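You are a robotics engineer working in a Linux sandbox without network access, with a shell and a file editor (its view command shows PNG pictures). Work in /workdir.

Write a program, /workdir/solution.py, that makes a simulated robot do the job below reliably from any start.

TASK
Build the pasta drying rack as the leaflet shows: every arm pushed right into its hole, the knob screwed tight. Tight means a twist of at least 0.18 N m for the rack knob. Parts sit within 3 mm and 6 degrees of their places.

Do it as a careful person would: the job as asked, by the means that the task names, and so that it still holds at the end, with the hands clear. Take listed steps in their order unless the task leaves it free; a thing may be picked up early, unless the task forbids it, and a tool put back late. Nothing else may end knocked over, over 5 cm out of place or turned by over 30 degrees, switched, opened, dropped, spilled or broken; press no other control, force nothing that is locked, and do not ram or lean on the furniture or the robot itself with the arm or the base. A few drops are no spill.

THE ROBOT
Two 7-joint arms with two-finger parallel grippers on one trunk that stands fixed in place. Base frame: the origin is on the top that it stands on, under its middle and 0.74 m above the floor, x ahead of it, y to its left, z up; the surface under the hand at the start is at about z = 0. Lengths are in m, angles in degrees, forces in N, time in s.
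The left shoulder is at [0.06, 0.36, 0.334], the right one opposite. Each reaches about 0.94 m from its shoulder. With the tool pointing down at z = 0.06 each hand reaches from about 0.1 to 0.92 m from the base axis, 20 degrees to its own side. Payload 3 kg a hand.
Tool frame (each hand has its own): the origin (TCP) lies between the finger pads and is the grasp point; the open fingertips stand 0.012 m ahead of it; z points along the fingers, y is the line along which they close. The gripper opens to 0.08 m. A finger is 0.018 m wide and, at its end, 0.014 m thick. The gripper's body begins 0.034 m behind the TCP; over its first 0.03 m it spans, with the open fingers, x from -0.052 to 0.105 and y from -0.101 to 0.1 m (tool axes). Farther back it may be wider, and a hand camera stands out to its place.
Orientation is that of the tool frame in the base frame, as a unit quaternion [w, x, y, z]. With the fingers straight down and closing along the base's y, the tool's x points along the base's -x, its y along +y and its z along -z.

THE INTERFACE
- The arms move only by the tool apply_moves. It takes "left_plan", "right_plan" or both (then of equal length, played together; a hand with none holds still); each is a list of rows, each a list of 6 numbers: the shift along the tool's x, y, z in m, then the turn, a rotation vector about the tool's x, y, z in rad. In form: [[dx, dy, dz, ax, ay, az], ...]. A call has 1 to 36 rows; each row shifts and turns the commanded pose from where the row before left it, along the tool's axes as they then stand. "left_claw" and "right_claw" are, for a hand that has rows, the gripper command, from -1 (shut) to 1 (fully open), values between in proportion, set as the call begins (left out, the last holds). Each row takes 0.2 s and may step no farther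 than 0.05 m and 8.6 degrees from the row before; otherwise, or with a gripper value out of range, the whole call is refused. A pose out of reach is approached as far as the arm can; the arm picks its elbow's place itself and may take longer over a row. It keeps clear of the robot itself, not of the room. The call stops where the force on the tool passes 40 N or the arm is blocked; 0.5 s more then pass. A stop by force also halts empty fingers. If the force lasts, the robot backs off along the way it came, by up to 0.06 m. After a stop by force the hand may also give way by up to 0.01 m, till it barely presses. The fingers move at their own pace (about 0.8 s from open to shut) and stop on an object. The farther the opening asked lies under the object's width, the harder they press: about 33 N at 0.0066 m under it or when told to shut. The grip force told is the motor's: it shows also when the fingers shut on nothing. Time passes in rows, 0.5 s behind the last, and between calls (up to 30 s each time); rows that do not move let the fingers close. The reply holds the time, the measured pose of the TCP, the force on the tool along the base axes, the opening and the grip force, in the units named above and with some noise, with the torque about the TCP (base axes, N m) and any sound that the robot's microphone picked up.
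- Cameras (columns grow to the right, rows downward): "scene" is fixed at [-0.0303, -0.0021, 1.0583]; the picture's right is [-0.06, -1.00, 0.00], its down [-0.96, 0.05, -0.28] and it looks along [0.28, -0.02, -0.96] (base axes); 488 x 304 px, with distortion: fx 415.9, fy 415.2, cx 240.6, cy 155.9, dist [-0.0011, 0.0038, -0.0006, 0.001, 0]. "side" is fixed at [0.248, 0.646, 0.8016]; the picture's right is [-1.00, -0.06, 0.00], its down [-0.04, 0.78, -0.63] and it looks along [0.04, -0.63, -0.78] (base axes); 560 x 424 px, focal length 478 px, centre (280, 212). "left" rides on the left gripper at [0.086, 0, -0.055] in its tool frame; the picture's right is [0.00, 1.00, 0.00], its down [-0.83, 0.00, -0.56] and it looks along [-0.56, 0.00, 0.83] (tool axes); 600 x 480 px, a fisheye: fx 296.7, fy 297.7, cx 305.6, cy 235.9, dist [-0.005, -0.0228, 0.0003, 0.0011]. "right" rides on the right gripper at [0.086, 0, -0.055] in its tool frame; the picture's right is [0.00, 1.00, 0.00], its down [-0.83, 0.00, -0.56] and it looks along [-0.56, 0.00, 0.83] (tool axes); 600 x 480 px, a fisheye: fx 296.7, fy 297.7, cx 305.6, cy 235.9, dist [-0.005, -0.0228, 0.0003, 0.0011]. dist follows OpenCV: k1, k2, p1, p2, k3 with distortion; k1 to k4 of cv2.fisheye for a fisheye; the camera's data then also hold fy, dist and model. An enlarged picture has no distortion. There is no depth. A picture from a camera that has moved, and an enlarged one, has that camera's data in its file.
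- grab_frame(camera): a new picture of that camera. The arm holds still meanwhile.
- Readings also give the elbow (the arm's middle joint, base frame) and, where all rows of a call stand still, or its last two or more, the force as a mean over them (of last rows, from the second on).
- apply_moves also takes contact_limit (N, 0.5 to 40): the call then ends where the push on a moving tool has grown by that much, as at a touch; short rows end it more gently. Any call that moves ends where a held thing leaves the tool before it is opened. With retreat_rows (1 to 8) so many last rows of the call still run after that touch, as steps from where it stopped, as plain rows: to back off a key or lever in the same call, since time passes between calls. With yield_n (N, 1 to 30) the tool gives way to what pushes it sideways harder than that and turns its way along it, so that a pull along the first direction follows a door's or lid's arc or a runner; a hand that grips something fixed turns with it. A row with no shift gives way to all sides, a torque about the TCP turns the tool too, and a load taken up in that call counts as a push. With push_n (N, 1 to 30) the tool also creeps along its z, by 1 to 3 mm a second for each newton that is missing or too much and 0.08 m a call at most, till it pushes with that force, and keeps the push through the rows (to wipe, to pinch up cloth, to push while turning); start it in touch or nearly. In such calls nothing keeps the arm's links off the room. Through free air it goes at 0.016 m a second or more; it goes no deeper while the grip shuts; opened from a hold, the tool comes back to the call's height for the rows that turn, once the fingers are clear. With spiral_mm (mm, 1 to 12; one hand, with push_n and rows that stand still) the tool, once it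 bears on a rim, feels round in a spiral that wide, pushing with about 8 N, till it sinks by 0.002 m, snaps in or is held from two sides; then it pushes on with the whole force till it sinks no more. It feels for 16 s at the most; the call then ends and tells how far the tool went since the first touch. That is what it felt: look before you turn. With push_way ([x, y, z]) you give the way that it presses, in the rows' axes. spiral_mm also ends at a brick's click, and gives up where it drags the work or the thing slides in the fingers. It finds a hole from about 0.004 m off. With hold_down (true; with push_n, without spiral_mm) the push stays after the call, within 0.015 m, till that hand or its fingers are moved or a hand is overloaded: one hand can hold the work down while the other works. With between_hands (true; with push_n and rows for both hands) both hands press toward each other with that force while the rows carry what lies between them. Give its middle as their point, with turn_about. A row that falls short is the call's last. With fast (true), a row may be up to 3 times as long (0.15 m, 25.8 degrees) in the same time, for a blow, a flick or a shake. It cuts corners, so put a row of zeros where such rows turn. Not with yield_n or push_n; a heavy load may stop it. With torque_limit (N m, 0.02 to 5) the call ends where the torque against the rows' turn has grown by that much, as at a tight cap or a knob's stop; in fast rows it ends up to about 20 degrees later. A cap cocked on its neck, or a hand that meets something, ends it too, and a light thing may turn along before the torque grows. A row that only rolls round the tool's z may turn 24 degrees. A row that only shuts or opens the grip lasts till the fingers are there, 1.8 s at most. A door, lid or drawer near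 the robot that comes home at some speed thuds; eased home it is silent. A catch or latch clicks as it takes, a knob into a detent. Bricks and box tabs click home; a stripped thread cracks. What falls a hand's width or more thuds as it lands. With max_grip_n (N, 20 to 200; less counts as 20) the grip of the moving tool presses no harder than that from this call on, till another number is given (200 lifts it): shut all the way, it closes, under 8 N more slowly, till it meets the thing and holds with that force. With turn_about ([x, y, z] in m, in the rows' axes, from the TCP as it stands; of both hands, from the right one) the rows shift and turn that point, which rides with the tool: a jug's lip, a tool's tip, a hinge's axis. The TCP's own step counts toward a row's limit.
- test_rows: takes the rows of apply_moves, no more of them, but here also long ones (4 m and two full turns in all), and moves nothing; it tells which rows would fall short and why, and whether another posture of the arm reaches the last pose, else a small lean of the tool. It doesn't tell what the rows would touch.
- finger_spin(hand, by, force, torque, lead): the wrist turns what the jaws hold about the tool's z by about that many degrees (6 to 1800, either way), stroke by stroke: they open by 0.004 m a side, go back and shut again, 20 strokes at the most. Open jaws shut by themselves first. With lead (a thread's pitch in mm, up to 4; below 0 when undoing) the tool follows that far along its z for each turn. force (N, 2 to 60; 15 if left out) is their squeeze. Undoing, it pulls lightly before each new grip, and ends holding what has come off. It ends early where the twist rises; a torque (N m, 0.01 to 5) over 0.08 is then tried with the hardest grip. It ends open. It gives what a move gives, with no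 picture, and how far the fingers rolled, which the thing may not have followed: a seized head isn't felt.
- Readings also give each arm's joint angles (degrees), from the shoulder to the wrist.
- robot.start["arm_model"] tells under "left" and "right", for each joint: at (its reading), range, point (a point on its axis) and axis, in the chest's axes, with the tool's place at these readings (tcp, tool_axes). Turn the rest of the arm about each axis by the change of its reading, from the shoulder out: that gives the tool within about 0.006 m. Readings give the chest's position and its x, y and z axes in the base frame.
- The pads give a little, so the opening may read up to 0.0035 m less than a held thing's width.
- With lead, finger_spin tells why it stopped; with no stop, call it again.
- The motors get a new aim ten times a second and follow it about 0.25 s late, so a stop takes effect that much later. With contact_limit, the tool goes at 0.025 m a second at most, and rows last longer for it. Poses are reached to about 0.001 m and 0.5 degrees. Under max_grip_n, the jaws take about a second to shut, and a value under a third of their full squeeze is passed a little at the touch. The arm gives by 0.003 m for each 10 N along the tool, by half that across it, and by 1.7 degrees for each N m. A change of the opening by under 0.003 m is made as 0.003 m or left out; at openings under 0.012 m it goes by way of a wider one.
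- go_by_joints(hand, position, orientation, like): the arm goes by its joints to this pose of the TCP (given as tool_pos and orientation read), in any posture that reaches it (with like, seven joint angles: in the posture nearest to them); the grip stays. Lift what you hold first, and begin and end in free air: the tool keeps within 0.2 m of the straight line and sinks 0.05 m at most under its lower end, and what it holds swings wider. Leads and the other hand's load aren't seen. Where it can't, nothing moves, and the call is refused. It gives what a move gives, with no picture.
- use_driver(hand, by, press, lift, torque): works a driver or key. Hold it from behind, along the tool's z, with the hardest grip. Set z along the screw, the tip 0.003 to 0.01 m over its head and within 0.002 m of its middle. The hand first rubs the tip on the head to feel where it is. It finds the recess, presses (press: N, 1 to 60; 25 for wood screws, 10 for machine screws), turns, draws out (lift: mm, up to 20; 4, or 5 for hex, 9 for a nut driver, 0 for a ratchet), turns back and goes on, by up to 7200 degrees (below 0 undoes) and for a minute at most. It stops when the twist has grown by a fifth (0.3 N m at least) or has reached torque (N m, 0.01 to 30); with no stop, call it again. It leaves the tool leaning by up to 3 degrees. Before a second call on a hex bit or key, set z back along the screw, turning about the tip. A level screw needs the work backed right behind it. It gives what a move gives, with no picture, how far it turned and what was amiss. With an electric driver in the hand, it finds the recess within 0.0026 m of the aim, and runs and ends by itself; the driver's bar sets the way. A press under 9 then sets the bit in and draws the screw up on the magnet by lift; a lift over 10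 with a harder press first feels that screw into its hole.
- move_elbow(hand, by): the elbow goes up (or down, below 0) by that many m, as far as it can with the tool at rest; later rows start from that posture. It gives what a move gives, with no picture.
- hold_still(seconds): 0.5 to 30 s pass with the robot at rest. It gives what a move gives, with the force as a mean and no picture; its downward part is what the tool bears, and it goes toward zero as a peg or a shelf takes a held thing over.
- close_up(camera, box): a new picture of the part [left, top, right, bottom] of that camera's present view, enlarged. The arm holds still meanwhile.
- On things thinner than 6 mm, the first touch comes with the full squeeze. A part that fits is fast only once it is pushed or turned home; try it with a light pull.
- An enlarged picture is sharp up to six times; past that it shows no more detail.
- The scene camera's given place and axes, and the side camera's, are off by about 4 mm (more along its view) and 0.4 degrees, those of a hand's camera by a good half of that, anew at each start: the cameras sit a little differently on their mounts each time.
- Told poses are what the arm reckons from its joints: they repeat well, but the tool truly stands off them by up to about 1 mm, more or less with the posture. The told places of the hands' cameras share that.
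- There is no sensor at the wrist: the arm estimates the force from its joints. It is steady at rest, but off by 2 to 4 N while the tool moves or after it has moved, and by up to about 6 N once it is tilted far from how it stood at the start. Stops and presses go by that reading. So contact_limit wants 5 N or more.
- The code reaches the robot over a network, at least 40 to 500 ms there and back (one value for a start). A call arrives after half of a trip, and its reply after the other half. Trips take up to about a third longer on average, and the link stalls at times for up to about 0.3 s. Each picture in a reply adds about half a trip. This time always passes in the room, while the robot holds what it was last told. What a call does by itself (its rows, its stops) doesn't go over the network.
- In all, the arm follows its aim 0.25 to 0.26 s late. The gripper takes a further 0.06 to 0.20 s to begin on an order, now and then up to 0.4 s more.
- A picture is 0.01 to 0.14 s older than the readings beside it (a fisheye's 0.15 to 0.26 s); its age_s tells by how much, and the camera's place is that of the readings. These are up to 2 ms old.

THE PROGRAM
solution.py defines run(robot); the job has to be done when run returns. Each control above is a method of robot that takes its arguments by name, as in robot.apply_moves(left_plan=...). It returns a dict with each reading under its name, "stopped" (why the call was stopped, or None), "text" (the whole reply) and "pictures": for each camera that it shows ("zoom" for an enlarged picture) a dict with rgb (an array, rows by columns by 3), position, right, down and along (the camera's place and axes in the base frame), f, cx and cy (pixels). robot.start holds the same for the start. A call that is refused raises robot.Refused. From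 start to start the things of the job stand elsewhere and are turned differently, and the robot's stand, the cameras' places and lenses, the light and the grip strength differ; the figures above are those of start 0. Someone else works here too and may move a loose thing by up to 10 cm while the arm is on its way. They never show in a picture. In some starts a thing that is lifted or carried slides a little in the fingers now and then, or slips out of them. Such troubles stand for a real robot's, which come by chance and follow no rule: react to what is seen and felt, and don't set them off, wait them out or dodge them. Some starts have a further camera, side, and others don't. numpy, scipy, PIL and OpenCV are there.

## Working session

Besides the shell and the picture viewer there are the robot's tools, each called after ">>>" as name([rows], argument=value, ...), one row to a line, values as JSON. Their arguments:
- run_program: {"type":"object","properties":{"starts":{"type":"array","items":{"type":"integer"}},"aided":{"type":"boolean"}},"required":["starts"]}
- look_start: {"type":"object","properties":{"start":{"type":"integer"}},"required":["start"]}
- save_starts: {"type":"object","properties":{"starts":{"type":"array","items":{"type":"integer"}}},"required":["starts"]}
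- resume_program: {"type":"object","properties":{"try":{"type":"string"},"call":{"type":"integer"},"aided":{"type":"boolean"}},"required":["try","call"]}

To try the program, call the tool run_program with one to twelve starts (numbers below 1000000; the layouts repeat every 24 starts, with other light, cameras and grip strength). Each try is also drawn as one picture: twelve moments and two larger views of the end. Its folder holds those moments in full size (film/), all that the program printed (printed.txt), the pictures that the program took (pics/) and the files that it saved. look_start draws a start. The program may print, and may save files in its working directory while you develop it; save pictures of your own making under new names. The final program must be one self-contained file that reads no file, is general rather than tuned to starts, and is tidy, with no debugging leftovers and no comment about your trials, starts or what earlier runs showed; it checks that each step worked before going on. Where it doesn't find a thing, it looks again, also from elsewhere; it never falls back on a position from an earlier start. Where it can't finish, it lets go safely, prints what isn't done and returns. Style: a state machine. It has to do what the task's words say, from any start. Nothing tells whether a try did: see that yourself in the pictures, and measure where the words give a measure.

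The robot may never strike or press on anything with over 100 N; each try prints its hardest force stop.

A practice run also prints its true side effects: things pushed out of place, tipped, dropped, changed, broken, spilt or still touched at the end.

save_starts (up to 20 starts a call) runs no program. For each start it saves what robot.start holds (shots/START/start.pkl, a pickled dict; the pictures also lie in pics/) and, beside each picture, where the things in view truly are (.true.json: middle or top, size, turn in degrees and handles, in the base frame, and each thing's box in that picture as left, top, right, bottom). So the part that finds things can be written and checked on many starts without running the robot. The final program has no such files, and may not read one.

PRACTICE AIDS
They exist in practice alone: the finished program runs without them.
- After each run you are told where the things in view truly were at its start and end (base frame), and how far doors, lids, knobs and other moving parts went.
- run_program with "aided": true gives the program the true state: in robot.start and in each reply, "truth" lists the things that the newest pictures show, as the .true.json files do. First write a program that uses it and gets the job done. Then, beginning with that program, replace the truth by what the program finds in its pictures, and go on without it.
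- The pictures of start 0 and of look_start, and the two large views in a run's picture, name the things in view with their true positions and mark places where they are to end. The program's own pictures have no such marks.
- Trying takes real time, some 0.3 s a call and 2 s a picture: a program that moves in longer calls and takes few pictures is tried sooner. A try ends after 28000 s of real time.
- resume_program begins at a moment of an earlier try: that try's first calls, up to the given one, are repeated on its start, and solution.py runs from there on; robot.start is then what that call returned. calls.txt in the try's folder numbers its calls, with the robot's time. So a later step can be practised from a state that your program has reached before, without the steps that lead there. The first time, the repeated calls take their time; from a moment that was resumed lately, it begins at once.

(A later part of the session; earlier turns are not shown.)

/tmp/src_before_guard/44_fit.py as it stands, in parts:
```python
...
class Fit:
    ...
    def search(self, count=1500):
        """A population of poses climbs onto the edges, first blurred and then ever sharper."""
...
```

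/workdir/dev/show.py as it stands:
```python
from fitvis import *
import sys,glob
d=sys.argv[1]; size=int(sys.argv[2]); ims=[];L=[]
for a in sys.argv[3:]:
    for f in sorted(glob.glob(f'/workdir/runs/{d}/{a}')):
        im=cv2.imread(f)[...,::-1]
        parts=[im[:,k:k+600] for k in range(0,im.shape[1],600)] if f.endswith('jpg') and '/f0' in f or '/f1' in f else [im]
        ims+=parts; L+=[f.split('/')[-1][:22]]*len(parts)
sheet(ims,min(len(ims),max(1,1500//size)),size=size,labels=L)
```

View /workdir/dev/v.png

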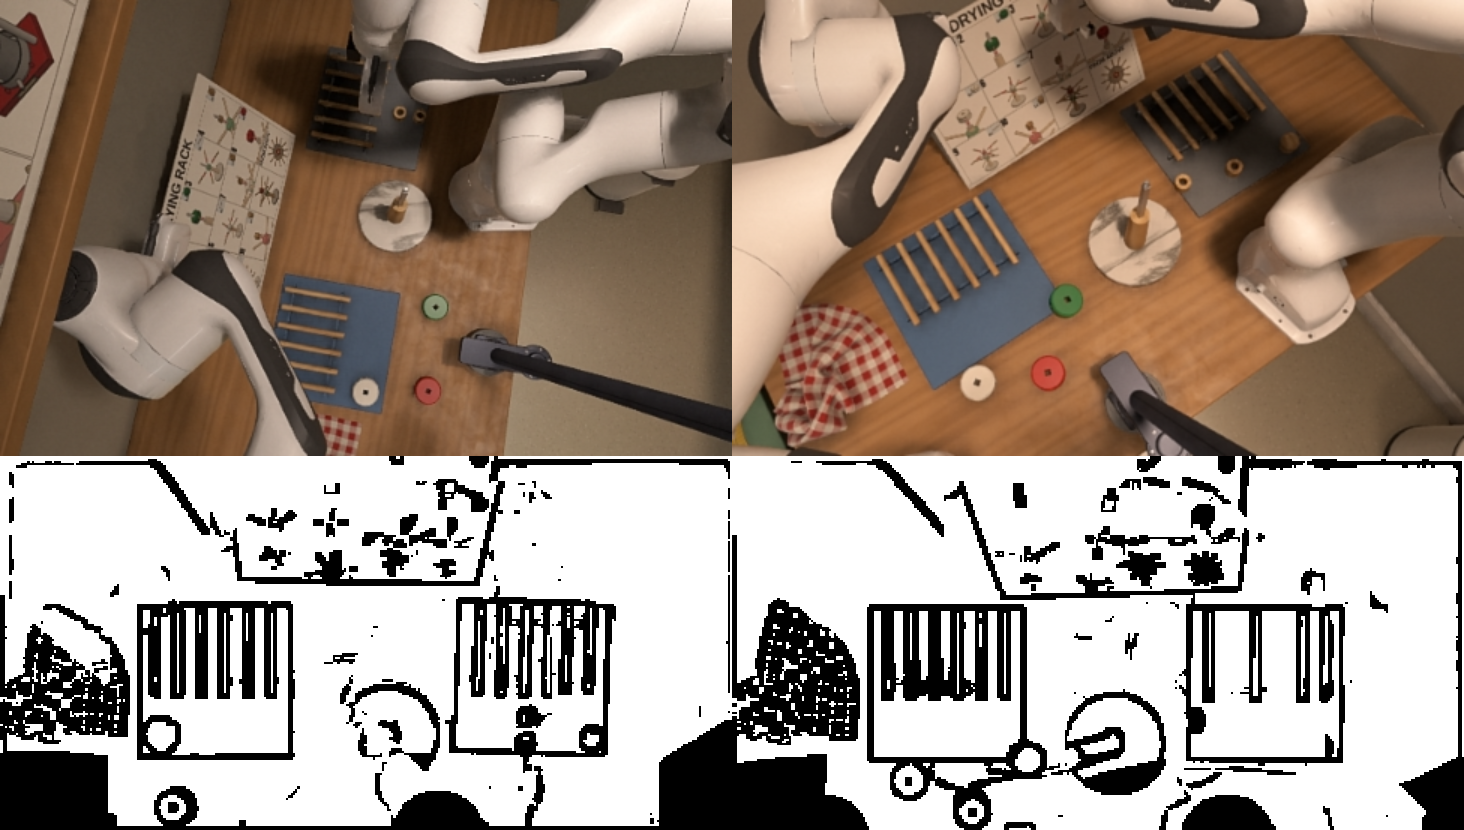

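```bash
cd /workdir; grep -E ' c(52[5-9]|5[3-7][0-9]) ' runs/041_start39/log.txt | grep -v STOP | cut -c13-150 | head -60; grep -E 'enter True' -B7 runs/041_start39/log.txt | grep -E ' c(6[4-9][0-9]) ' | cut -c13-150 | head -24
```

```text
 c525   feel left 0.2 F [0.5, 0.2, 1.2] off [-0.4, 0.3, -0.2]
 c526   shut 0.0108
 c528   fit grip q0.83 s0.66 p[397.2, -461.9, 96.0] d[1.1, -0.5, -1.3] [0.0, -0.3, -0.0] yaw-148.8 
 c528 PICK -> INSERT 
 c531   at right 0.40 [218.7, -239.0, 391.3] dq 0.0
 c532   fit hub q0.59 s0.31 p[272.9, -113.7, 259.1] d[1.8, -0.5, 0.2] [0.6, 1.5, 0.3] yaw-17.9 
 c534   fit grip q0.80 s0.64 p[191.9, -185.8, 298.4] d[-0.6, 0.1, 0.6] [-0.1, -1.9, 0.3] yaw-145.9 
 c537   fit peep q0.00 s0.00 p[272.9, -113.7, 259.1] d[0.0, 0.0, 0.0] [0.0, 0.0, 0.0] yaw-17.9 
 c538   enter False F [-3.9, -4.3, 1.8]
 c540   fit grip q0.82 s0.63 p[194.0, -184.7, 259.2] d[-0.1, 0.2, 0.4] [-0.0, -0.9, 0.1] yaw-132.4 
 c543   fit peep q0.00 s0.00 p[272.9, -113.7, 259.1] d[0.0, 0.0, 0.0] [0.0, 0.0, 0.0] yaw-17.9 
 c544   enter False F [-4.1, -5.2, 2.0]
 c546   fit grip q0.84 s0.65 p[193.6, -184.1, 258.5] d[0.1, -0.1, 0.4] [-0.1, -1.1, 0.1] yaw-145.6 
 c549   fit peep q0.00 s0.00 p[272.9, -113.7, 259.1] d[0.0, 0.0, 0.0] [0.0, 0.0, 0.0] yaw-17.9 
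 c550   enter False F [-3.5, -3.0, 1.9]
 c551 SETBACK insert the arm doesn't find its hole
 c553 RECOVER -> INSERT 
 c555   at right -0.10 [140.7, -150.7, 393.6] dq 1.0
 c556   fit hub q0.89 s0.29 p[274.0, -114.1, 259.3] d[1.2, -0.0, 0.3] [-0.3, -0.1, -0.7] yaw-19.0 
 c558   fit grip q0.89 s0.63 p[193.0, -186.2, 299.5] d[-0.4, -0.0, 0.1] [-0.1, -0.9, 0.1] yaw-141.5 
 c561   fit peep q0.00 s0.00 p[274.0, -114.1, 259.3] d[0.0, 0.0, 0.0] [0.0, 0.0, 0.0] yaw-19.0 
 c562   enter False F [-2.9, -4.3, 0.8]
 c564   fit grip q0.77 s0.62 p[194.4, -184.7, 259.5] d[0.0, 0.0, -0.8] [0.0, -0.6, -0.1] yaw-157.8 
 c566   fit peep q0.00 s0.00 p[274.0, -114.1, 259.3] d[0.0, 0.0, 0.0] [0.0, 0.0, 0.0] yaw-19.0 
 c567   enter False F [-3.9, -4.2, 2.2]
 c569   fit grip q0.74 s0.62 p[194.6, -185.2, 258.9] d[0.7, -0.0, -0.2] [-0.0, -0.2, 0.1] yaw-156.3 
 c572   fit peep q0.00 s0.00 p[274.0, -114.1, 259.3] d[0.0, 0.0, 0.0] [0.0, 0.0, 0.0] yaw-19.0 
 c573   enter False F [-5.3, -4.0, 2.6]
 c574 SETBACK insert the arm doesn't find its hole
 c576 RECOVER -> CHOOSE 
 c576 CHOOSE -> SET_DOWN 
 c666   fit grip q0.66 s0.92 p[578.3, 305.3, 80.9] d[-1.8, -0.3, -0.7] [0.0, 0.7, 0.2] yaw31.4 
 c666 PICK -> INSERT 
 c669   at left 0.71 [155.3, -71.6, 395.5] dq 2.0
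 c670   fit hub q0.70 s0.95 p[272.9, -111.5, 258.7] d[-0.6, 1.4, -0.2] [0.1, 0.0, -0.1] yaw-18.4 
 c672   fit grip q0.71 s0.90 p[199.5, -29.6, 297.9] d[2.2, -0.5, -0.1] [0.0, -0.3, 0.1] yaw133.8 
 c674   fit peep q0.74 s0.74 p[272.8, -111.6, 259.1] d[-0.1, -0.1, 0.4] [-0.1, -0.1, -0.3] yaw-18.8 
 c676   fit peep q0.71 s0.73 p[272.7, -111.8, 259.2] d[-0.0, -0.2, 0.1] [0.0, 0.2, -0.9] yaw-19.6 
 c676   enter True F [1.5, 3.0, -0.4]
 c695   fit grip q0.91 s0.91 p[367.9, -540.2, 99.4] d[-0.4, -0.0, -1.4] [-0.0, 1.4, 0.0] yaw156.0 
 c695 PICK -> INSERT 
```

```bash
cd /workdir; for s in 041_start37 041_start42 041_start44 041_start45 041_start46 040_start31 040_start28; do echo == $s; grep -v STOP runs/$s/log.txt | grep -E 'fit hub|enter|fit peep|CHOOSE -> PICK' | awk '/CHOOSE/{if(b)printf "%s",buf; buf=""; b=0} {buf=buf $0 "\n"} /enter False/{b=1} END{if(b)printf "%s",buf}' | cut -c13-125 | sed -E 's/ d\[.*yaw/ yaw/' | head -${N:-17}; done
```

```text
== 041_start37
 c546 CHOOSE -> PICK arm [389.5, -371.2, 23.2] right INSERT (4, 2) score 0.39 q[11.0, 6.0, -12.0, 151.0, 1.0, 43.
 c559   fit hub q0.88 s0.38 p[319.6, -107.1, 259.0] yaw21.8 
 c564   fit peep q0.00 s0.00 p[319.6, -107.1, 259.0] yaw21.8 
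 c565   enter False F [-1.2, -6.9, 3.0]
 c570   fit peep q0.00 s0.00 p[319.6, -107.1, 259.0] yaw21.8 
 c571   enter False F [-0.8, -6.7, 2.7]
 c576   fit peep q0.00 s0.00 p[319.6, -107.1, 259.0] yaw21.8 
 c577   enter False F [-2.9, -6.6, 2.2]
 c583   fit hub q0.85 s0.37 p[319.8, -106.7, 259.0] yaw22.3 
 c587   fit peep q0.00 s0.00 p[319.8, -106.7, 259.0] yaw22.3 
 c588   enter False F [-1.1, -7.2, 2.2]
 c593   fit peep q0.00 s0.00 p[319.8, -106.7, 259.0] yaw22.3 
 c594   enter False F [-1.8, -7.0, 2.6]
 c599   fit peep q0.00 s0.00 p[319.8, -106.7, 259.0] yaw22.3 
 c600   enter False F [-2.1, -6.9, 2.8]
== 041_start42
 c504 CHOOSE -> PICK arm [389.9, 350.7, 22.4] right INSERT (4, 2) score 0.65 q[77.0, 63.0, -22.0, 56.0, 21.0, 64.
 c524   fit hub q0.76 s0.96 p[218.4, 2.2, 259.5] yaw-4.6 
 c529   fit peep q0.71 s0.39 p[218.5, 3.4, 259.2] yaw-3.9 
 c530   enter False F [-5.4, -4.2, 2.7]
 c535   fit peep q0.66 s0.36 p[218.9, 3.7, 258.9] yaw-4.3 
 c536   enter False F [-4.6, -5.1, 2.0]
 c540   fit peep q0.48 s0.41 p[217.8, 2.7, 258.6] yaw-2.9 
 c542   fit peep q0.50 s0.49 p[217.8, 2.6, 258.8] yaw-3.9 
 c542   enter True F [-1.6, -1.4, 0.3]
 c550   fit hub q0.71 s0.90 p[218.4, 2.6, 258.9] yaw-4.7 
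== 041_start44
 c229 CHOOSE -> PICK arm [390.0, 119.8, 23.3] left INSERT (0, 1) score 0.99 q[-35.0, 15.0, 64.0, 153.0, -33.0, 24
 c242   fit hub q0.78 s0.84 p[311.5, -117.5, 162.8] yaw3.2 
 c247   fit peep q0.83 s0.33 p[311.7, -117.7, 162.6] yaw3.6 
 c248   enter False F [0.3, 9.2, 2.4]
 c252   fit peep q0.81 s0.28 p[311.9, -118.6, 162.7] yaw4.1 
 c254   fit peep q0.81 s0.29 p[312.0, -118.6, 162.9] yaw3.8 
 c254   enter True F [0.4, -0.7, 1.3]
 c261   fit hub q0.69 s0.84 p[311.0, -118.4, 163.1] yaw3.5 
 c425 CHOOSE -> PICK arm [390.2, 200.0, 23.3] right INSERT (2, 2) score -0.07 q[43.0, 43.0, 15.0, 92.0, 7.0, 58.0
 c438   fit hub q0.70 s0.30 p[312.7, -119.6, 211.0] yaw2.7 
 c443   fit peep q0.00 s0.00 p[312.7, -119.6, 211.0] yaw2.7 
 c444   enter False F [-9.2, -3.2, 2.7]
 c448   fit peep q0.00 s0.00 p[312.7, -119.6, 211.0] yaw2.7 
 c449   enter False F [-8.7, -3.8, 2.5]
 c453   fit peep q0.00 s0.00 p[312.7, -119.6, 211.0] yaw2.7 
 c454   enter False F [-9.1, -4.3, -1.4]
 c460   fit hub q0.76 s0.30 p[313.6, -119.6, 211.0] yaw3.2 
== 041_start45
 c479 CHOOSE -> PICK arm [390.1, -443.6, 22.4] right INSERT (4, 3) score 0.47 q[0.0, 7.0, -12.0, 149.0, -4.0, 43.
 c495   fit hub q0.72 s0.48 p[311.2, -128.0, 259.1] yaw4.8 
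 c500   fit peep q0.00 s0.00 p[311.2, -128.0, 259.1] yaw4.8 
 c501   enter False F [6.8, -1.9, 0.2]
 c505   fit peep q0.00 s0.00 p[311.2, -128.0, 259.1] yaw4.8 
 c507   fit peep q0.64 s0.04 p[312.1, -127.7, 259.1] yaw4.8 
 c507   enter True F [2.1, 0.4, 0.5]
 c514   fit hub q0.52 s0.30 p[311.1, -128.3, 259.4] yaw4.7 
== 041_start46
 c146 CHOOSE -> PICK arm [394.3, -232.7, 22.2] left INSERT (0, 2) score 0.84 q[60.0, 40.0, 1.0, 96.0, -1.0, 44.0,
 c162   fit hub q0.78 s0.93 p[257.2, -41.3, 162.6] yaw-29.1 
 c167   fit peep q0.74 s0.54 p[257.7, -41.8, 162.6] yaw-30.9 
 c168   enter False F [-6.0, 3.4, 0.2]
 c173   fit peep q0.71 s0.30 p[257.6, -42.0, 162.4] yaw-29.9 
 c175   fit peep q0.72 s0.38 p[258.1, -42.2, 162.4] yaw-29.6 
 c175   enter True F [0.1, 1.0, 0.8]
 c181   fit hub q0.73 s0.89 p[257.3, -41.3, 162.8] yaw-29.9 
== 040_start31
 c432 CHOOSE -> PICK arm [366.6, -409.7, 22.5] right INSERT (2, 2) score -0.10 q[-23.0, 1.0, 15.0, 157.0, -4.0, 4
 c446   fit hub q0.74 s0.34 p[271.5, -96.4, 211.1] yaw-1.2 
 c450   fit peep q0.00 s0.00 p[271.5, -96.4, 211.1] yaw-1.2 
 c451   enter False F [-7.1, -6.2, 0.7]
 c455   fit peep q0.00 s0.00 p[271.5, -96.4, 211.1] yaw-1.2 
 c456   enter False F [-9.0, -6.7, 1.5]
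 c460   fit peep q0.00 s0.00 p[271.5, -96.4, 211.1] yaw-1.2 
 c461   enter False F [-7.7, -6.0, 0.4]
 c467   fit hub q0.88 s0.24 p[272.5, -96.7, 211.0] yaw-1.8 
 c472   fit peep q0.00 s0.00 p[272.5, -96.7, 211.0] yaw-1.8 
 c473   enter False F [-7.2, -4.8, 1.3]
 c478   fit peep q0.00 s0.00 p[272.5, -96.7, 211.0] yaw-1.8 
 c479   enter False F [-7.8, -5.0, 0.9]
 c483   fit peep q0.00 s0.00 p[272.5, -96.7, 211.0] yaw-1.8 
 c485   fit peep q0.00 s0.00 p[272.5, -96.7, 211.0] yaw-1.8 
 c485   enter True F [0.0, -3.2, 0.8]
 c493   fit hub q0.77 s0.33 p[273.0, -97.4, 211.0] yaw-1.6 
== 040_start28
 c500 CHOOSE -> PICK arm [390.2, -364.2, 23.5] right INSERT (4, 2) score 0.62 q[-17.0, 6.0, 16.0, 150.0, -3.0, 44
 c513   fit hub q0.83 s0.44 p[336.2, -107.6, 259.1] yaw14.3 
 c518   fit peep q0.00 s0.00 p[336.2, -107.6, 259.1] yaw14.3 
 c519   enter False F [0.5, -5.3, 3.4]
 c523   fit peep q0.00 s0.00 p[336.2, -107.6, 259.1] yaw14.3 
 c524   enter False F [0.7, -6.0, 2.2]
 c529   fit peep q0.00 s0.00 p[336.2, -107.6, 259.1] yaw14.3 
 c531   fit peep q0.00 s0.00 p[336.2, -107.6, 259.1] yaw14.3 
 c531   enter True F [2.3, -0.5, 2.0]
 c538   fit hub q0.74 s0.32 p[336.0, -106.7, 259.0] yaw14.3 
```

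```bash
cd /workdir; ./py dev/show.py runs/041_start39 400 'f0532*' 'f0534*' 'f0537*' 'f0556*' 'f0670*' 'f0674*'
```

```text
Traceback (most recent call last):
  File "/workdir/dev/show.py", line 9, in <module>
    sheet(ims,min(len(ims),max(1,1500//size)),size=size,labels=L)
    ~~~~~^^^^^^^^^^^^^^^^^^^^^^^^^^^^^^^^^^^^^^^^^^^^^^^^^^^^^^^^
  File "/workdir/dev/fitvis.py", line 19, in sheet
    hh=max(i.shape[0] for i in ims); ww=max(i.shape[1] for i in ims)
ValueError: max() iterable argument is empty
```

View /workdir/dev/v.png

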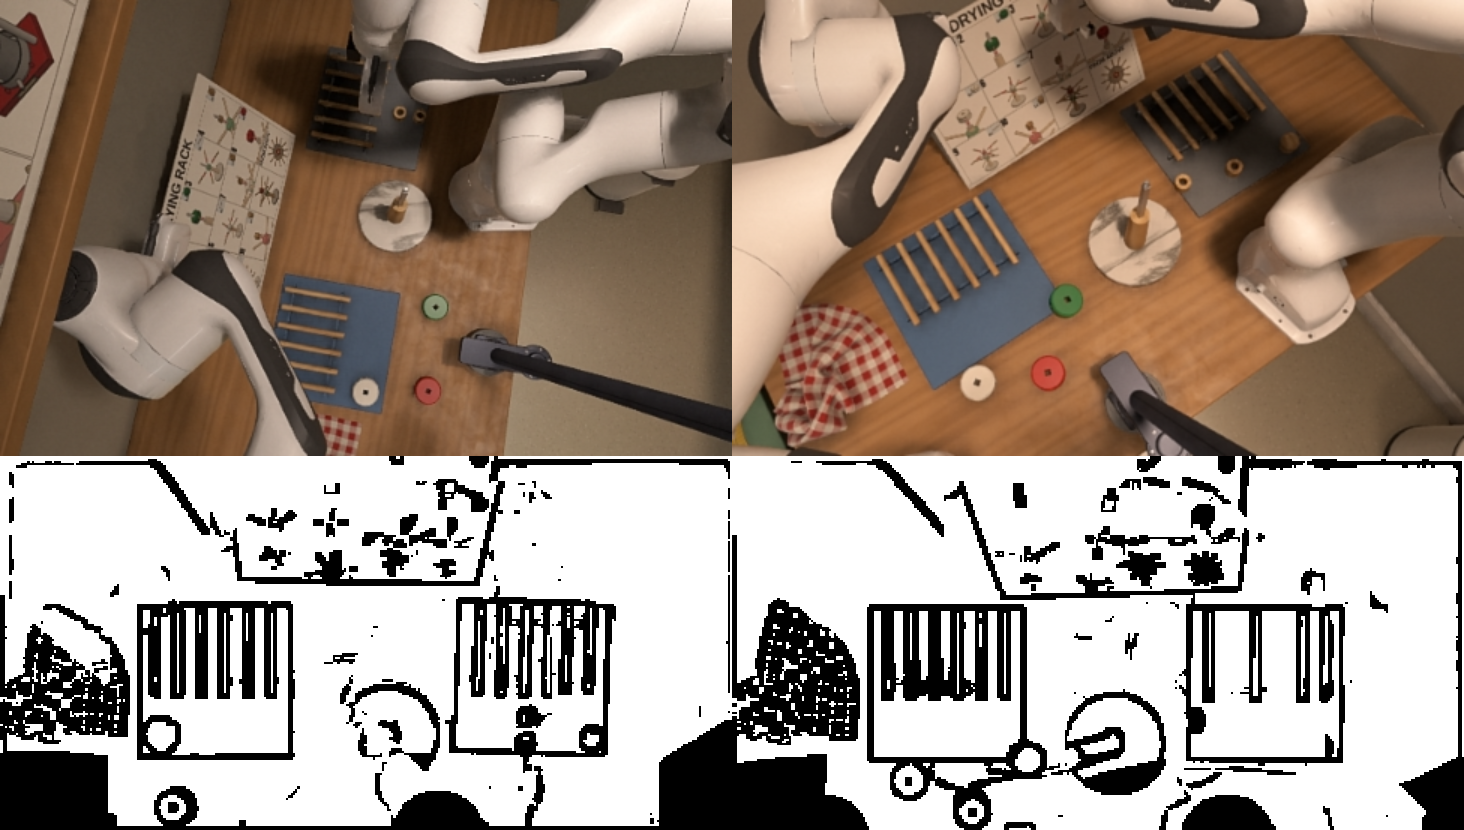

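```bash
cd /workdir; ./py dev/show.py 041_start39 400 'f0532*' 'f0534*' 'f0556*' 'f0670*' 'f0674*' 'f0672*'
```

```text
(no output)
```

View /workdir/dev/v.png

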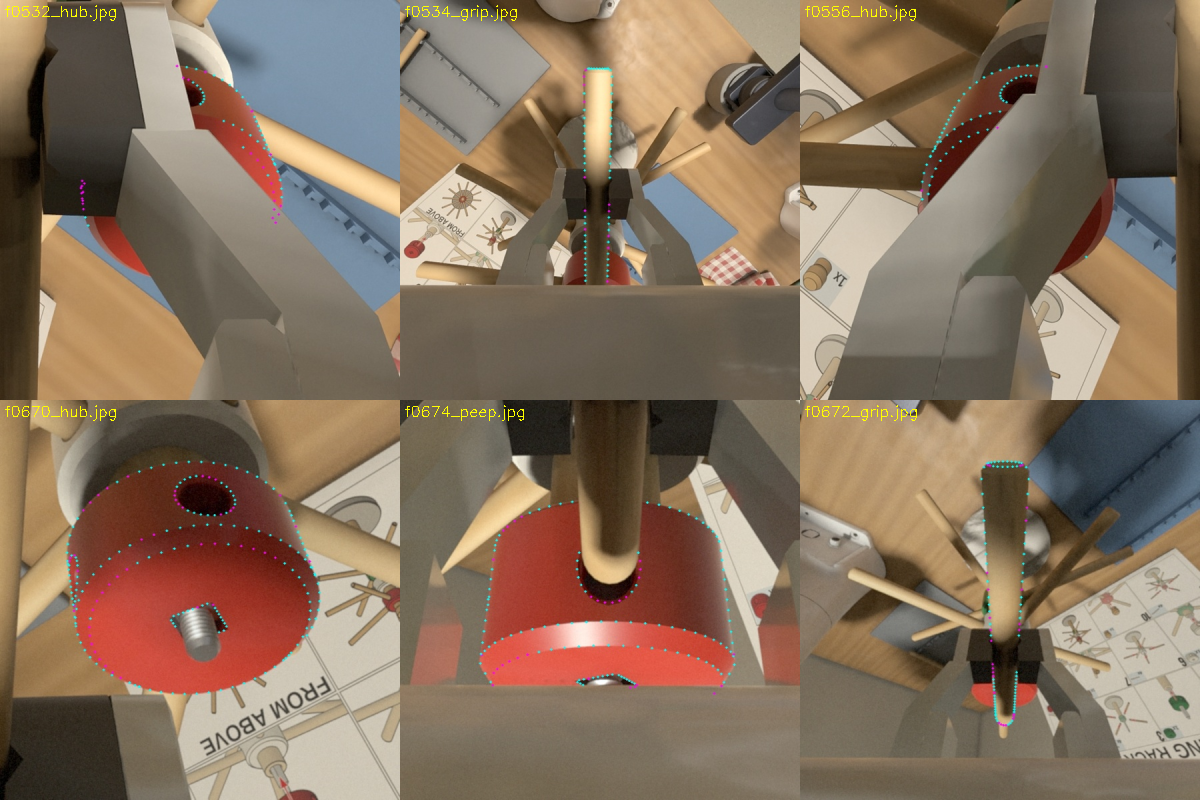

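```bash
cd /workdir; cat > dev/grips.py <<'P'
import re,sys,glob,ast,numpy as np
rows=[]
for d in sorted(glob.glob(f'/workdir/runs/{sys.argv[1]}_start*')):
    cur=None
    for l in open(d+'/log.txt'):
        if 'CHOOSE -> ' in l:
            cur=None
            if 'PICK arm' in l and 'INSERT' in l: cur=dict(run=d[-2:],g=[],e=[],pick=None); rows.append(cur)
        if cur is None: continue
        if 'fit grip' in l or 'fit pick' in l:
            v=[ast.literal_eval(x) for x in re.findall(r'\[[^\]]*\]',l)]; s=float(re.search(r' s([\d.]+)',l).group(1))
            if 'pick' in l: cur['pick']=v
            else: cur['g'].append((s,v[1],v[2]))
        if '  enter' in l: cur['e'].append('True' in l)
rows=[r for r in rows if len(r['g'])>1 and r['e']]
for name,sel in (('tip seen',[r for r in rows if r['g'][0][0]>0.8]),('tip hidden',[r for r in rows if r['g'][0][0]<=0.8])):
    a=np.array([[r['pick'][2][1],r['g'][0][1][0],r['g'][0][1][2],r['g'][0][2][1],r['g'][1][1][0],r['g'][1][1][2],r['g'][1][2][1]] for r in sel])
    print(name,len(sel),'first-try',np.mean([r['e'][0] for r in sel]).round(2)); print('  pickpitch | dx dz pitch | dx dz pitch\n  mean',a.mean(0).round(2),'\n  std',a.std(0).round(2),'\n  max',np.abs(a).max(0))
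    for r in sel:
        if name=='tip hidden' or np.abs(r['g'][1][1]).max()>2.5 or abs(r['g'][1][2][1])>1.8 or abs(r['g'][0][2][1])>1.8: print('   ',r['run'],[(g[1][0],g[1][2],g[2][1]) for g in r['g'][:5]],''.join('T' if e else 'f' for e in r['e']))
P
./py dev/grips.py '04[01]'
```

```text
tip seen 233 first-try 0.98
  pickpitch | dx dz pitch | dx dz pitch
  mean [-0.17 -0.03 -0.11  0.33 -0.07  0.21 -0.23] 
  std [0.53 0.37 0.77 0.48 0.71 0.48 0.29] 
  max [2.3 1.8 3.9 2.6 2.4 2.4 1.3]
    24 [(-0.6, 0.6, 2.6), (-0.4, -1.9, -0.6)] T
tip hidden 15 first-try 0.33
  pickpitch | dx dz pitch | dx dz pitch
  mean [-0.51  0.03 -0.42  0.71  0.09  0.17 -1.  ] 
  std [0.6  0.43 0.82 0.61 0.56 0.54 0.91] 
  max [1.7 1.1 1.8 1.9 1.1 0.9 2.8]
    24 [(-0.2, 0.4, 1.2), (-0.6, 0.4, 0.2)] T
    24 [(-0.6, 0.6, 1.2), (0.1, -0.9, -1.3), (0.2, 0.1, 0.6)] fT
    28 [(-0.5, -0.7, 0.7), (0.6, 0.5, -2.2), (0.1, 0.3, -0.5), (-0.5, 0.2, -0.1)] ffT
    31 [(0.3, -1.4, 0.1), (-0.2, 0.4, -1.1), (0.3, -0.1, -0.9), (0.2, -0.6, 0.4), (-0.1, 0.0, -1.5)] fffffT
    31 [(0.2, 0.5, 0.4), (0.8, -0.4, -1.7), (0.4, -0.5, -0.0), (-0.2, 0.1, -0.1)] ffT
    32 [(0.2, -1.1, 0.5), (0.2, 0.6, -0.3), (-0.5, 0.2, 0.4)] fT
    35 [(-0.1, 0.9, 1.9), (-0.2, -0.7, -2.8)] T
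    37 [(-0.5, 0.2, 1.3), (-0.6, 0.2, -0.6)] T
    37 [(-0.1, -1.3, -0.1), (0.4, 0.8, -1.4), (-0.2, 0.9, -0.6), (0.4, 0.7, -0.6), (0.1, 0.5, -1.0)] ffffff
    39 [(1.1, -1.3, -0.3), (-0.6, 0.6, -1.9), (-0.1, 0.4, -0.9), (0.1, 0.4, -1.1), (-0.4, 0.1, -0.9)] ffffff
    39 [(0.4, -0.6, 0.5), (1.1, -0.3, -0.8), (0.2, 0.4, -0.2), (-0.3, 0.4, -0.1), (0.5, -0.5, -0.3)] ffffff
    44 [(-0.1, 0.2, 1.1), (0.8, -0.5, -0.3), (0.2, -0.7, 0.7), (0.1, -0.3, -0.4), (-0.1, -0.4, -0.7)] ffffT
    45 [(0.4, -1.8, 1.5), (-0.6, 0.7, 0.7)] T
    45 [(0.3, -0.4, 0.3), (0.4, 0.6, -0.2)] T
    45 [(-0.3, -0.5, 0.4), (-0.2, 0.5, -1.3), (-0.8, 0.1, 0.2)] fT
```

```bash
cd /workdir && wc -l src/*.py && cat src/00_head.py src/05_const.py src/10_geom.py src/20_arm.py
```

```text
    11 src/00_head.py
    15 src/05_const.py
    99 src/10_geom.py
   127 src/20_arm.py
   134 src/30_space.py
   109 src/40_camera.py
   124 src/42_shape.py
   132 src/44_fit.py
   121 src/46_kit.py
   169 src/48_find.py
   112 src/50_body.py
   201 src/52_plan.py
    57 src/54_bench.py
   210 src/60_worker.py
   117 src/65_gauge.py
   180 src/70_choose.py
   357 src/90_job.py
  2275 total
"""Builds the pasta drying rack."""

from collections import Counter
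from contextlib import suppress
from enum import Enum, auto
from functools import cached_property
from itertools import chain

import cv2
import numpy as np
from scipy.spatial.transform import Rotation
# Sizes of the kit's parts, in m.
BASE_RADIUS, BASE_HEIGHT, SEAT_HEIGHT = 0.0849, 0.021, 0.15
POST_SIDE, POST_BEVEL, POST_TOP, STUD_TOP, STUD_PITCH = 0.01, 0.0004, 0.2692, 0.281, 0.00125
HUB_RADIUS, HUB_HEIGHT, HUB_SQUARE, HOLE_RIM, HOLE_DEPTH = 0.029, 0.026, 0.0106, 0.0069, 0.018
SPACER_RADIUS, SPACER_HEIGHT, SPACER_BORE = 0.015, 0.022, 0.0075
DOWEL_RADIUS, DOWEL_LENGTH, DROOP = 0.006, 0.15, np.radians(2)
KNOB_RADIUS, KNOB_HEIGHT = 0.017, 0.034
LEAFLET_SIZE, LEAFLET_LEAN = np.array([0, 0.423, 0.306]), np.radians(61)

SAFE_HEIGHT = 0.36  # of the tool, over all that stands on the table
LEAST_GAP = 0.004  # between the robot and what it passes
UPRIGHT = 0.6  # the greatest tilt, in rad, of a part that still stands on its foot
MOST_PLAY = 0.003  # by which an arm may stand out of its seat
KNOB_TORQUE = 0.27  # N m: tight with a margin
PATIENCE = 8  # setbacks at one step before the job is given up
# ---------------------------------------------------------------- geometry

UP = np.array([0.0, 0.0, 1.0])
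HANDS = ("left", "right")


def other_hand(hand):
    return HANDS[1 - HANDS.index(hand)]


def unit(v):
    v = np.asarray(v, float)
    return v / np.linalg.norm(v, axis=-1, keepdims=True)


def rot(vector):
    """Rotation matrix of a rotation vector."""
    return Rotation.from_rotvec(vector).as_matrix()


def rotvec(matrix):
    return Rotation.from_matrix(matrix).as_rotvec()


def heading(angle):
    """Level unit vector at this angle from the base's x."""
    return np.array([np.cos(angle), np.sin(angle), 0.0])


def bearing(v):
    return float(np.arctan2(v[1], v[0]))


def wrap(angle, period=2 * np.pi):
    return (angle + period / 2) % period - period / 2


def between(a, b):
    """Angle between two directions."""
    return float(np.arccos(np.clip(unit(a) @ unit(b), -1, 1)))


def flat(v):
    return np.array([v[0], v[1], 0.0])


def axes(z, x):
    """Right-handed axes with this z, and with x as near to the given one as can be."""
    z = unit(z)
    x = unit(x - (x @ z) * z)
    return np.column_stack([x, np.cross(z, x), z])


def ball(centre, radius):
    """Points that span a ball."""
    return centre + radius * np.vstack([np.eye(3), -np.eye(3)])


class Pose:
    """A rigid frame: origin p and axes R."""

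    def __init__(self, p=(0, 0, 0), R=None):
        self.p = np.array(p, float)
        self.R = np.eye(3) if R is None else np.array(R, float)

    x = property(lambda self: self.R[:, 0])
    y = property(lambda self: self.R[:, 1])
    z = property(lambda self: self.R[:, 2])

    def __mul__(self, other):
        return Pose(self.p + self.R @ other.p, self.R @ other.R)

    def __call__(self, points):
        return self.p + np.asarray(points, float) @ self.R.T

    def inverse(self):
        return Pose(-self.R.T @ self.p, self.R.T)

    def shifted(self, by):
        return Pose(self.p + by, self.R)

    def turned(self, vector, about=None):
        """This frame turned by a rotation vector (outer axes) about a point."""
        turn = rot(vector)
        about = self.p if about is None else about
        return Pose(about + turn @ (self.p - about), turn @ self.R)

    def toward(self, other, share):
        return Pose(self.p + share * (other.p - self.p), rot(share * rotvec(other.R @ self.R.T)) @ self.R)

    def gap(self, other):
        """Distance and angle to another frame."""
        return np.linalg.norm(other.p - self.p), np.linalg.norm(rotvec(self.R.T @ other.R))


def pointing_down(position, facing, lean=0.0):
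    """Tool pose whose camera looks toward the bearing 'facing'; lean tips the fingers that way."""
    ahead = heading(facing)
    return Pose(position, axes(np.sin(lean) * ahead - np.cos(lean) * UP, -np.cos(lean) * ahead - np.sin(lean) * UP))
# ---------------------------------------------------------------- arm model


def _hand_spheres():
    """Spheres (x, y, z, radius) round the gripper's body, its camera and the last link, in the tool frame."""
    out = [(0, y, z, 0.028) for y in np.linspace(-0.077, 0.077, 7) for z in (-0.058, -0.085)]
    out += [(0, side * y, z, r) for side in (-1, 1) for y, z, r in ((0.085, -0.11, 0.022), (0.065, -0.13, 0.028))]
    out += [(-0.035, 0, z, 0.024) for z in (-0.054, -0.07)]
    out += [(0.09, 0, -0.064, 0.022), (0.062, 0, -0.076, 0.012), (0.04, 0, -0.085, 0.012)]
    out += [(0, 0, z, 0.047) for z in (-0.125, -0.155)]
    return np.array(out)


def finger_spheres(opening):
    w = opening / 2
    return np.array([(x, s * (w + y), z, r) for s in (-1, 1) for x in (-0.003, 0.003)
                     for y, z, r in ((0.007, 0.004, 0.008), (0.012, -0.008, 0.008), (0.019, -0.023, 0.01))])


class ArmModel:
    """Forward and inverse kinematics of one arm, and spheres that cover its links."""

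    def __init__(self, data, chest):
        self.at = np.radians(data["at"])
        self.low, self.high = np.radians(data["range"]).T
        self.low[5] = 0.05  # the wrist never bends the other way
        self.points = chest(data["point"])
        self.axes = unit(np.array(data["axis"]) @ chest.R.T)
        tool = chest.R @ np.array(data["tool_axes"]).T
        self.tool = Pose(chest(data["tcp"]), axes(tool[:, 2], tool[:, 0]))
        self.shoulder = self.points[1]
        self.cross = np.array([np.cross(np.eye(3), a) for a in self.axes])
        self.easy = np.radians([0, -20, 0, 135, 0, 60, 0])
        self._cover_links()

    def _cover_links(self):
        shoulder, upper, elbow, wrist = self.points[1:5]
        a2, a4 = self.axes[[1, 3]]
        a6 = -np.sign(shoulder[1]) * self.axes[5]
        fore = self.axes[4] * np.sign(self.axes[4] @ (wrist - elbow))
        foot = flat(shoulder)
        links = [
            [(foot + (-x, 0, 0.03), r) for x, r in ((0.0, 0.078), (0.06, 0.1))] + [(foot + 0.08 * UP, 0.07)]
            + [(foot + z * UP, 0.062) for z in (0.12, 0.16, 0.2, 0.25)],
            [(shoulder + s * a2, 0.066) for s in (-0.066, 0, 0.066)],
            [(shoulder + t * (upper - shoulder), 0.064) for t in (0.25, 0.45)],
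            [(shoulder + t * (upper - shoulder), 0.064) for t in (0.62, 0.8)]
            + [(elbow + s * a4, 0.064) for s in (-0.05, 0.05)],
            [(wrist - t * fore, 0.064) for t in (0.32, 0.26)],
            [(wrist - 0.2 * fore, 0.06), (wrist - 0.18 * fore + 0.05 * a6, 0.05), (wrist + 0.072 * a6, 0.058)]
            + [(wrist - t * fore + 0.085 * a6, 0.04) for t in (0.06, 0.115)],
            [(wrist, 0.058)] + [(self.tool((0, 0, z)), 0.054) for z in (-0.2, -0.25)],
        ]
        self.link = np.array([i for i, spheres in enumerate(links) for _ in spheres])
        self.centres = np.array([c for spheres in links for c, _ in spheres])
        self.radii = np.array([r for spheres in links for _, r in spheres])
        self.hand = _hand_spheres()
        self.foot = Obstacles(rods=[(c, c, r) for c, r in links[0] + [(shoulder, 0.07)]])

    def frames(self, q):
        """Turn and shift of each link (the foot first) from the model's own posture, for rows of joint angles."""
        q = np.atleast_2d(q) - self.at
        R = np.empty((len(q), 8, 3, 3))
        t = np.zeros((len(q), 8, 3))
        R[:, 0] = np.eye(3)
        for i, K in enumerate(self.cross):
            turn = np.eye(3) + np.sin(q[:, i, None, None]) * K + (1 - np.cos(q[:, i, None, None])) * (K @ K)
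            R[:, i + 1] = R[:, i] @ turn
            t[:, i + 1] = t[:, i] + (R[:, i] - R[:, i + 1]) @ self.points[i]
        return R, t

    def forward(self, q):
        R, t = self.frames(q)
        return Pose(t[0, 7] + R[0, 7] @ self.tool.p, R[0, 7] @ self.tool.R)

    def spheres(self, q, extra):
        """Centres and radii of the links' spheres, the hand's, and the extra ones given in the tool frame."""
        R, t = self.frames(q)
        riding = np.vstack([self.hand, extra])
        links = np.einsum("nkij,kj->nki", R[:, self.link], self.centres) + t[:, self.link]
        hand = self.tool(riding[:, :3]) @ R[:, 7].transpose(0, 2, 1) + t[:, 7, None]
        return np.concatenate([links, hand], 1), np.concatenate([self.radii, riding[:, 3]])

    def solve(self, pose, seeds, rounds=40):
        """Joint angles that reach the pose from each seed by least motion, and which of them got there."""
        q = np.atleast_2d(seeds).copy()
        low, high = self.low + 0.03, self.high - 0.03
        for _ in range(rounds):
            R, t = self.frames(q)
            tcp = t[:, 7] + R[:, 7] @ self.tool.p
            error = np.hstack([pose.p - tcp, 0.25 * rotvec(pose.R @ (R[:, 7] @ self.tool.R).transpose(0, 2, 1))])
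            size = np.linalg.norm(error, axis=1)
            if size.max() < 1e-4:
                break
            spin = np.einsum("nkij,kj->nki", R[:, :7], self.axes)
            lever = tcp[:, None] - np.einsum("nkij,kj->nki", R[:, :7], self.points) - t[:, :7]
            J = np.concatenate([np.cross(spin, lever), 0.25 * spin], 2)
            error *= np.minimum(1, 0.1 / (size + 1e-9))[:, None]
            for _ in range(2):
                step = (J @ np.linalg.solve(J.transpose(0, 2, 1) @ J + 2e-4 * np.eye(6), error[..., None]))[..., 0]
                J[((q <= low) & (step < 0)) | ((q >= high) & (step > 0))] = 0
            q = np.clip(q + step, low, high)
        return q, size < 5e-4

    def seeds(self, points, rng):
        """For each point, a random posture that is turned roughly toward it."""
        q = self.easy + rng.normal(size=(len(points), 7)) * [0.5, 0.4, 0.6, 0.2, 0.6, 0.3, 0]
        away = points - self.shoulder
        q[:, 0] += np.arctan2(away[:, 1], away[:, 0]) * self.axes[0, 2] * rng.uniform(0.3, 1, len(q))
        q[:, 6] = rng.uniform(self.low[6], self.high[6], len(q))
        return np.clip(q, self.low + 0.1, self.high - 0.1)

    def follow(self, R, points, seeds):
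        """Joint paths (way, step, joint) along rows of points at fixed orientations, and which of them hold."""
        q, reached = self.solve(Pose(points[:, 0], R), seeds)
        path = [q]
        for k in range(1, points.shape[1]):
            q, there = self.solve(Pose(points[:, k], R), q, 6)
            reached &= there & (np.abs(q - path[-1]).max(1) < 0.4)
            path.append(q)
        return np.stack(path, 1), reached

    def strain(self, q):
        """How awkward each posture is: twisted links, or joints near their limits."""
        slack = np.minimum(q - self.low, self.high - q).min(-1)
        twist = 0.06 * q[..., 2] ** 2 + 0.04 * q[..., 4] ** 2
        return twist + 1.5 * np.maximum(0.3 - slack, 0)
```

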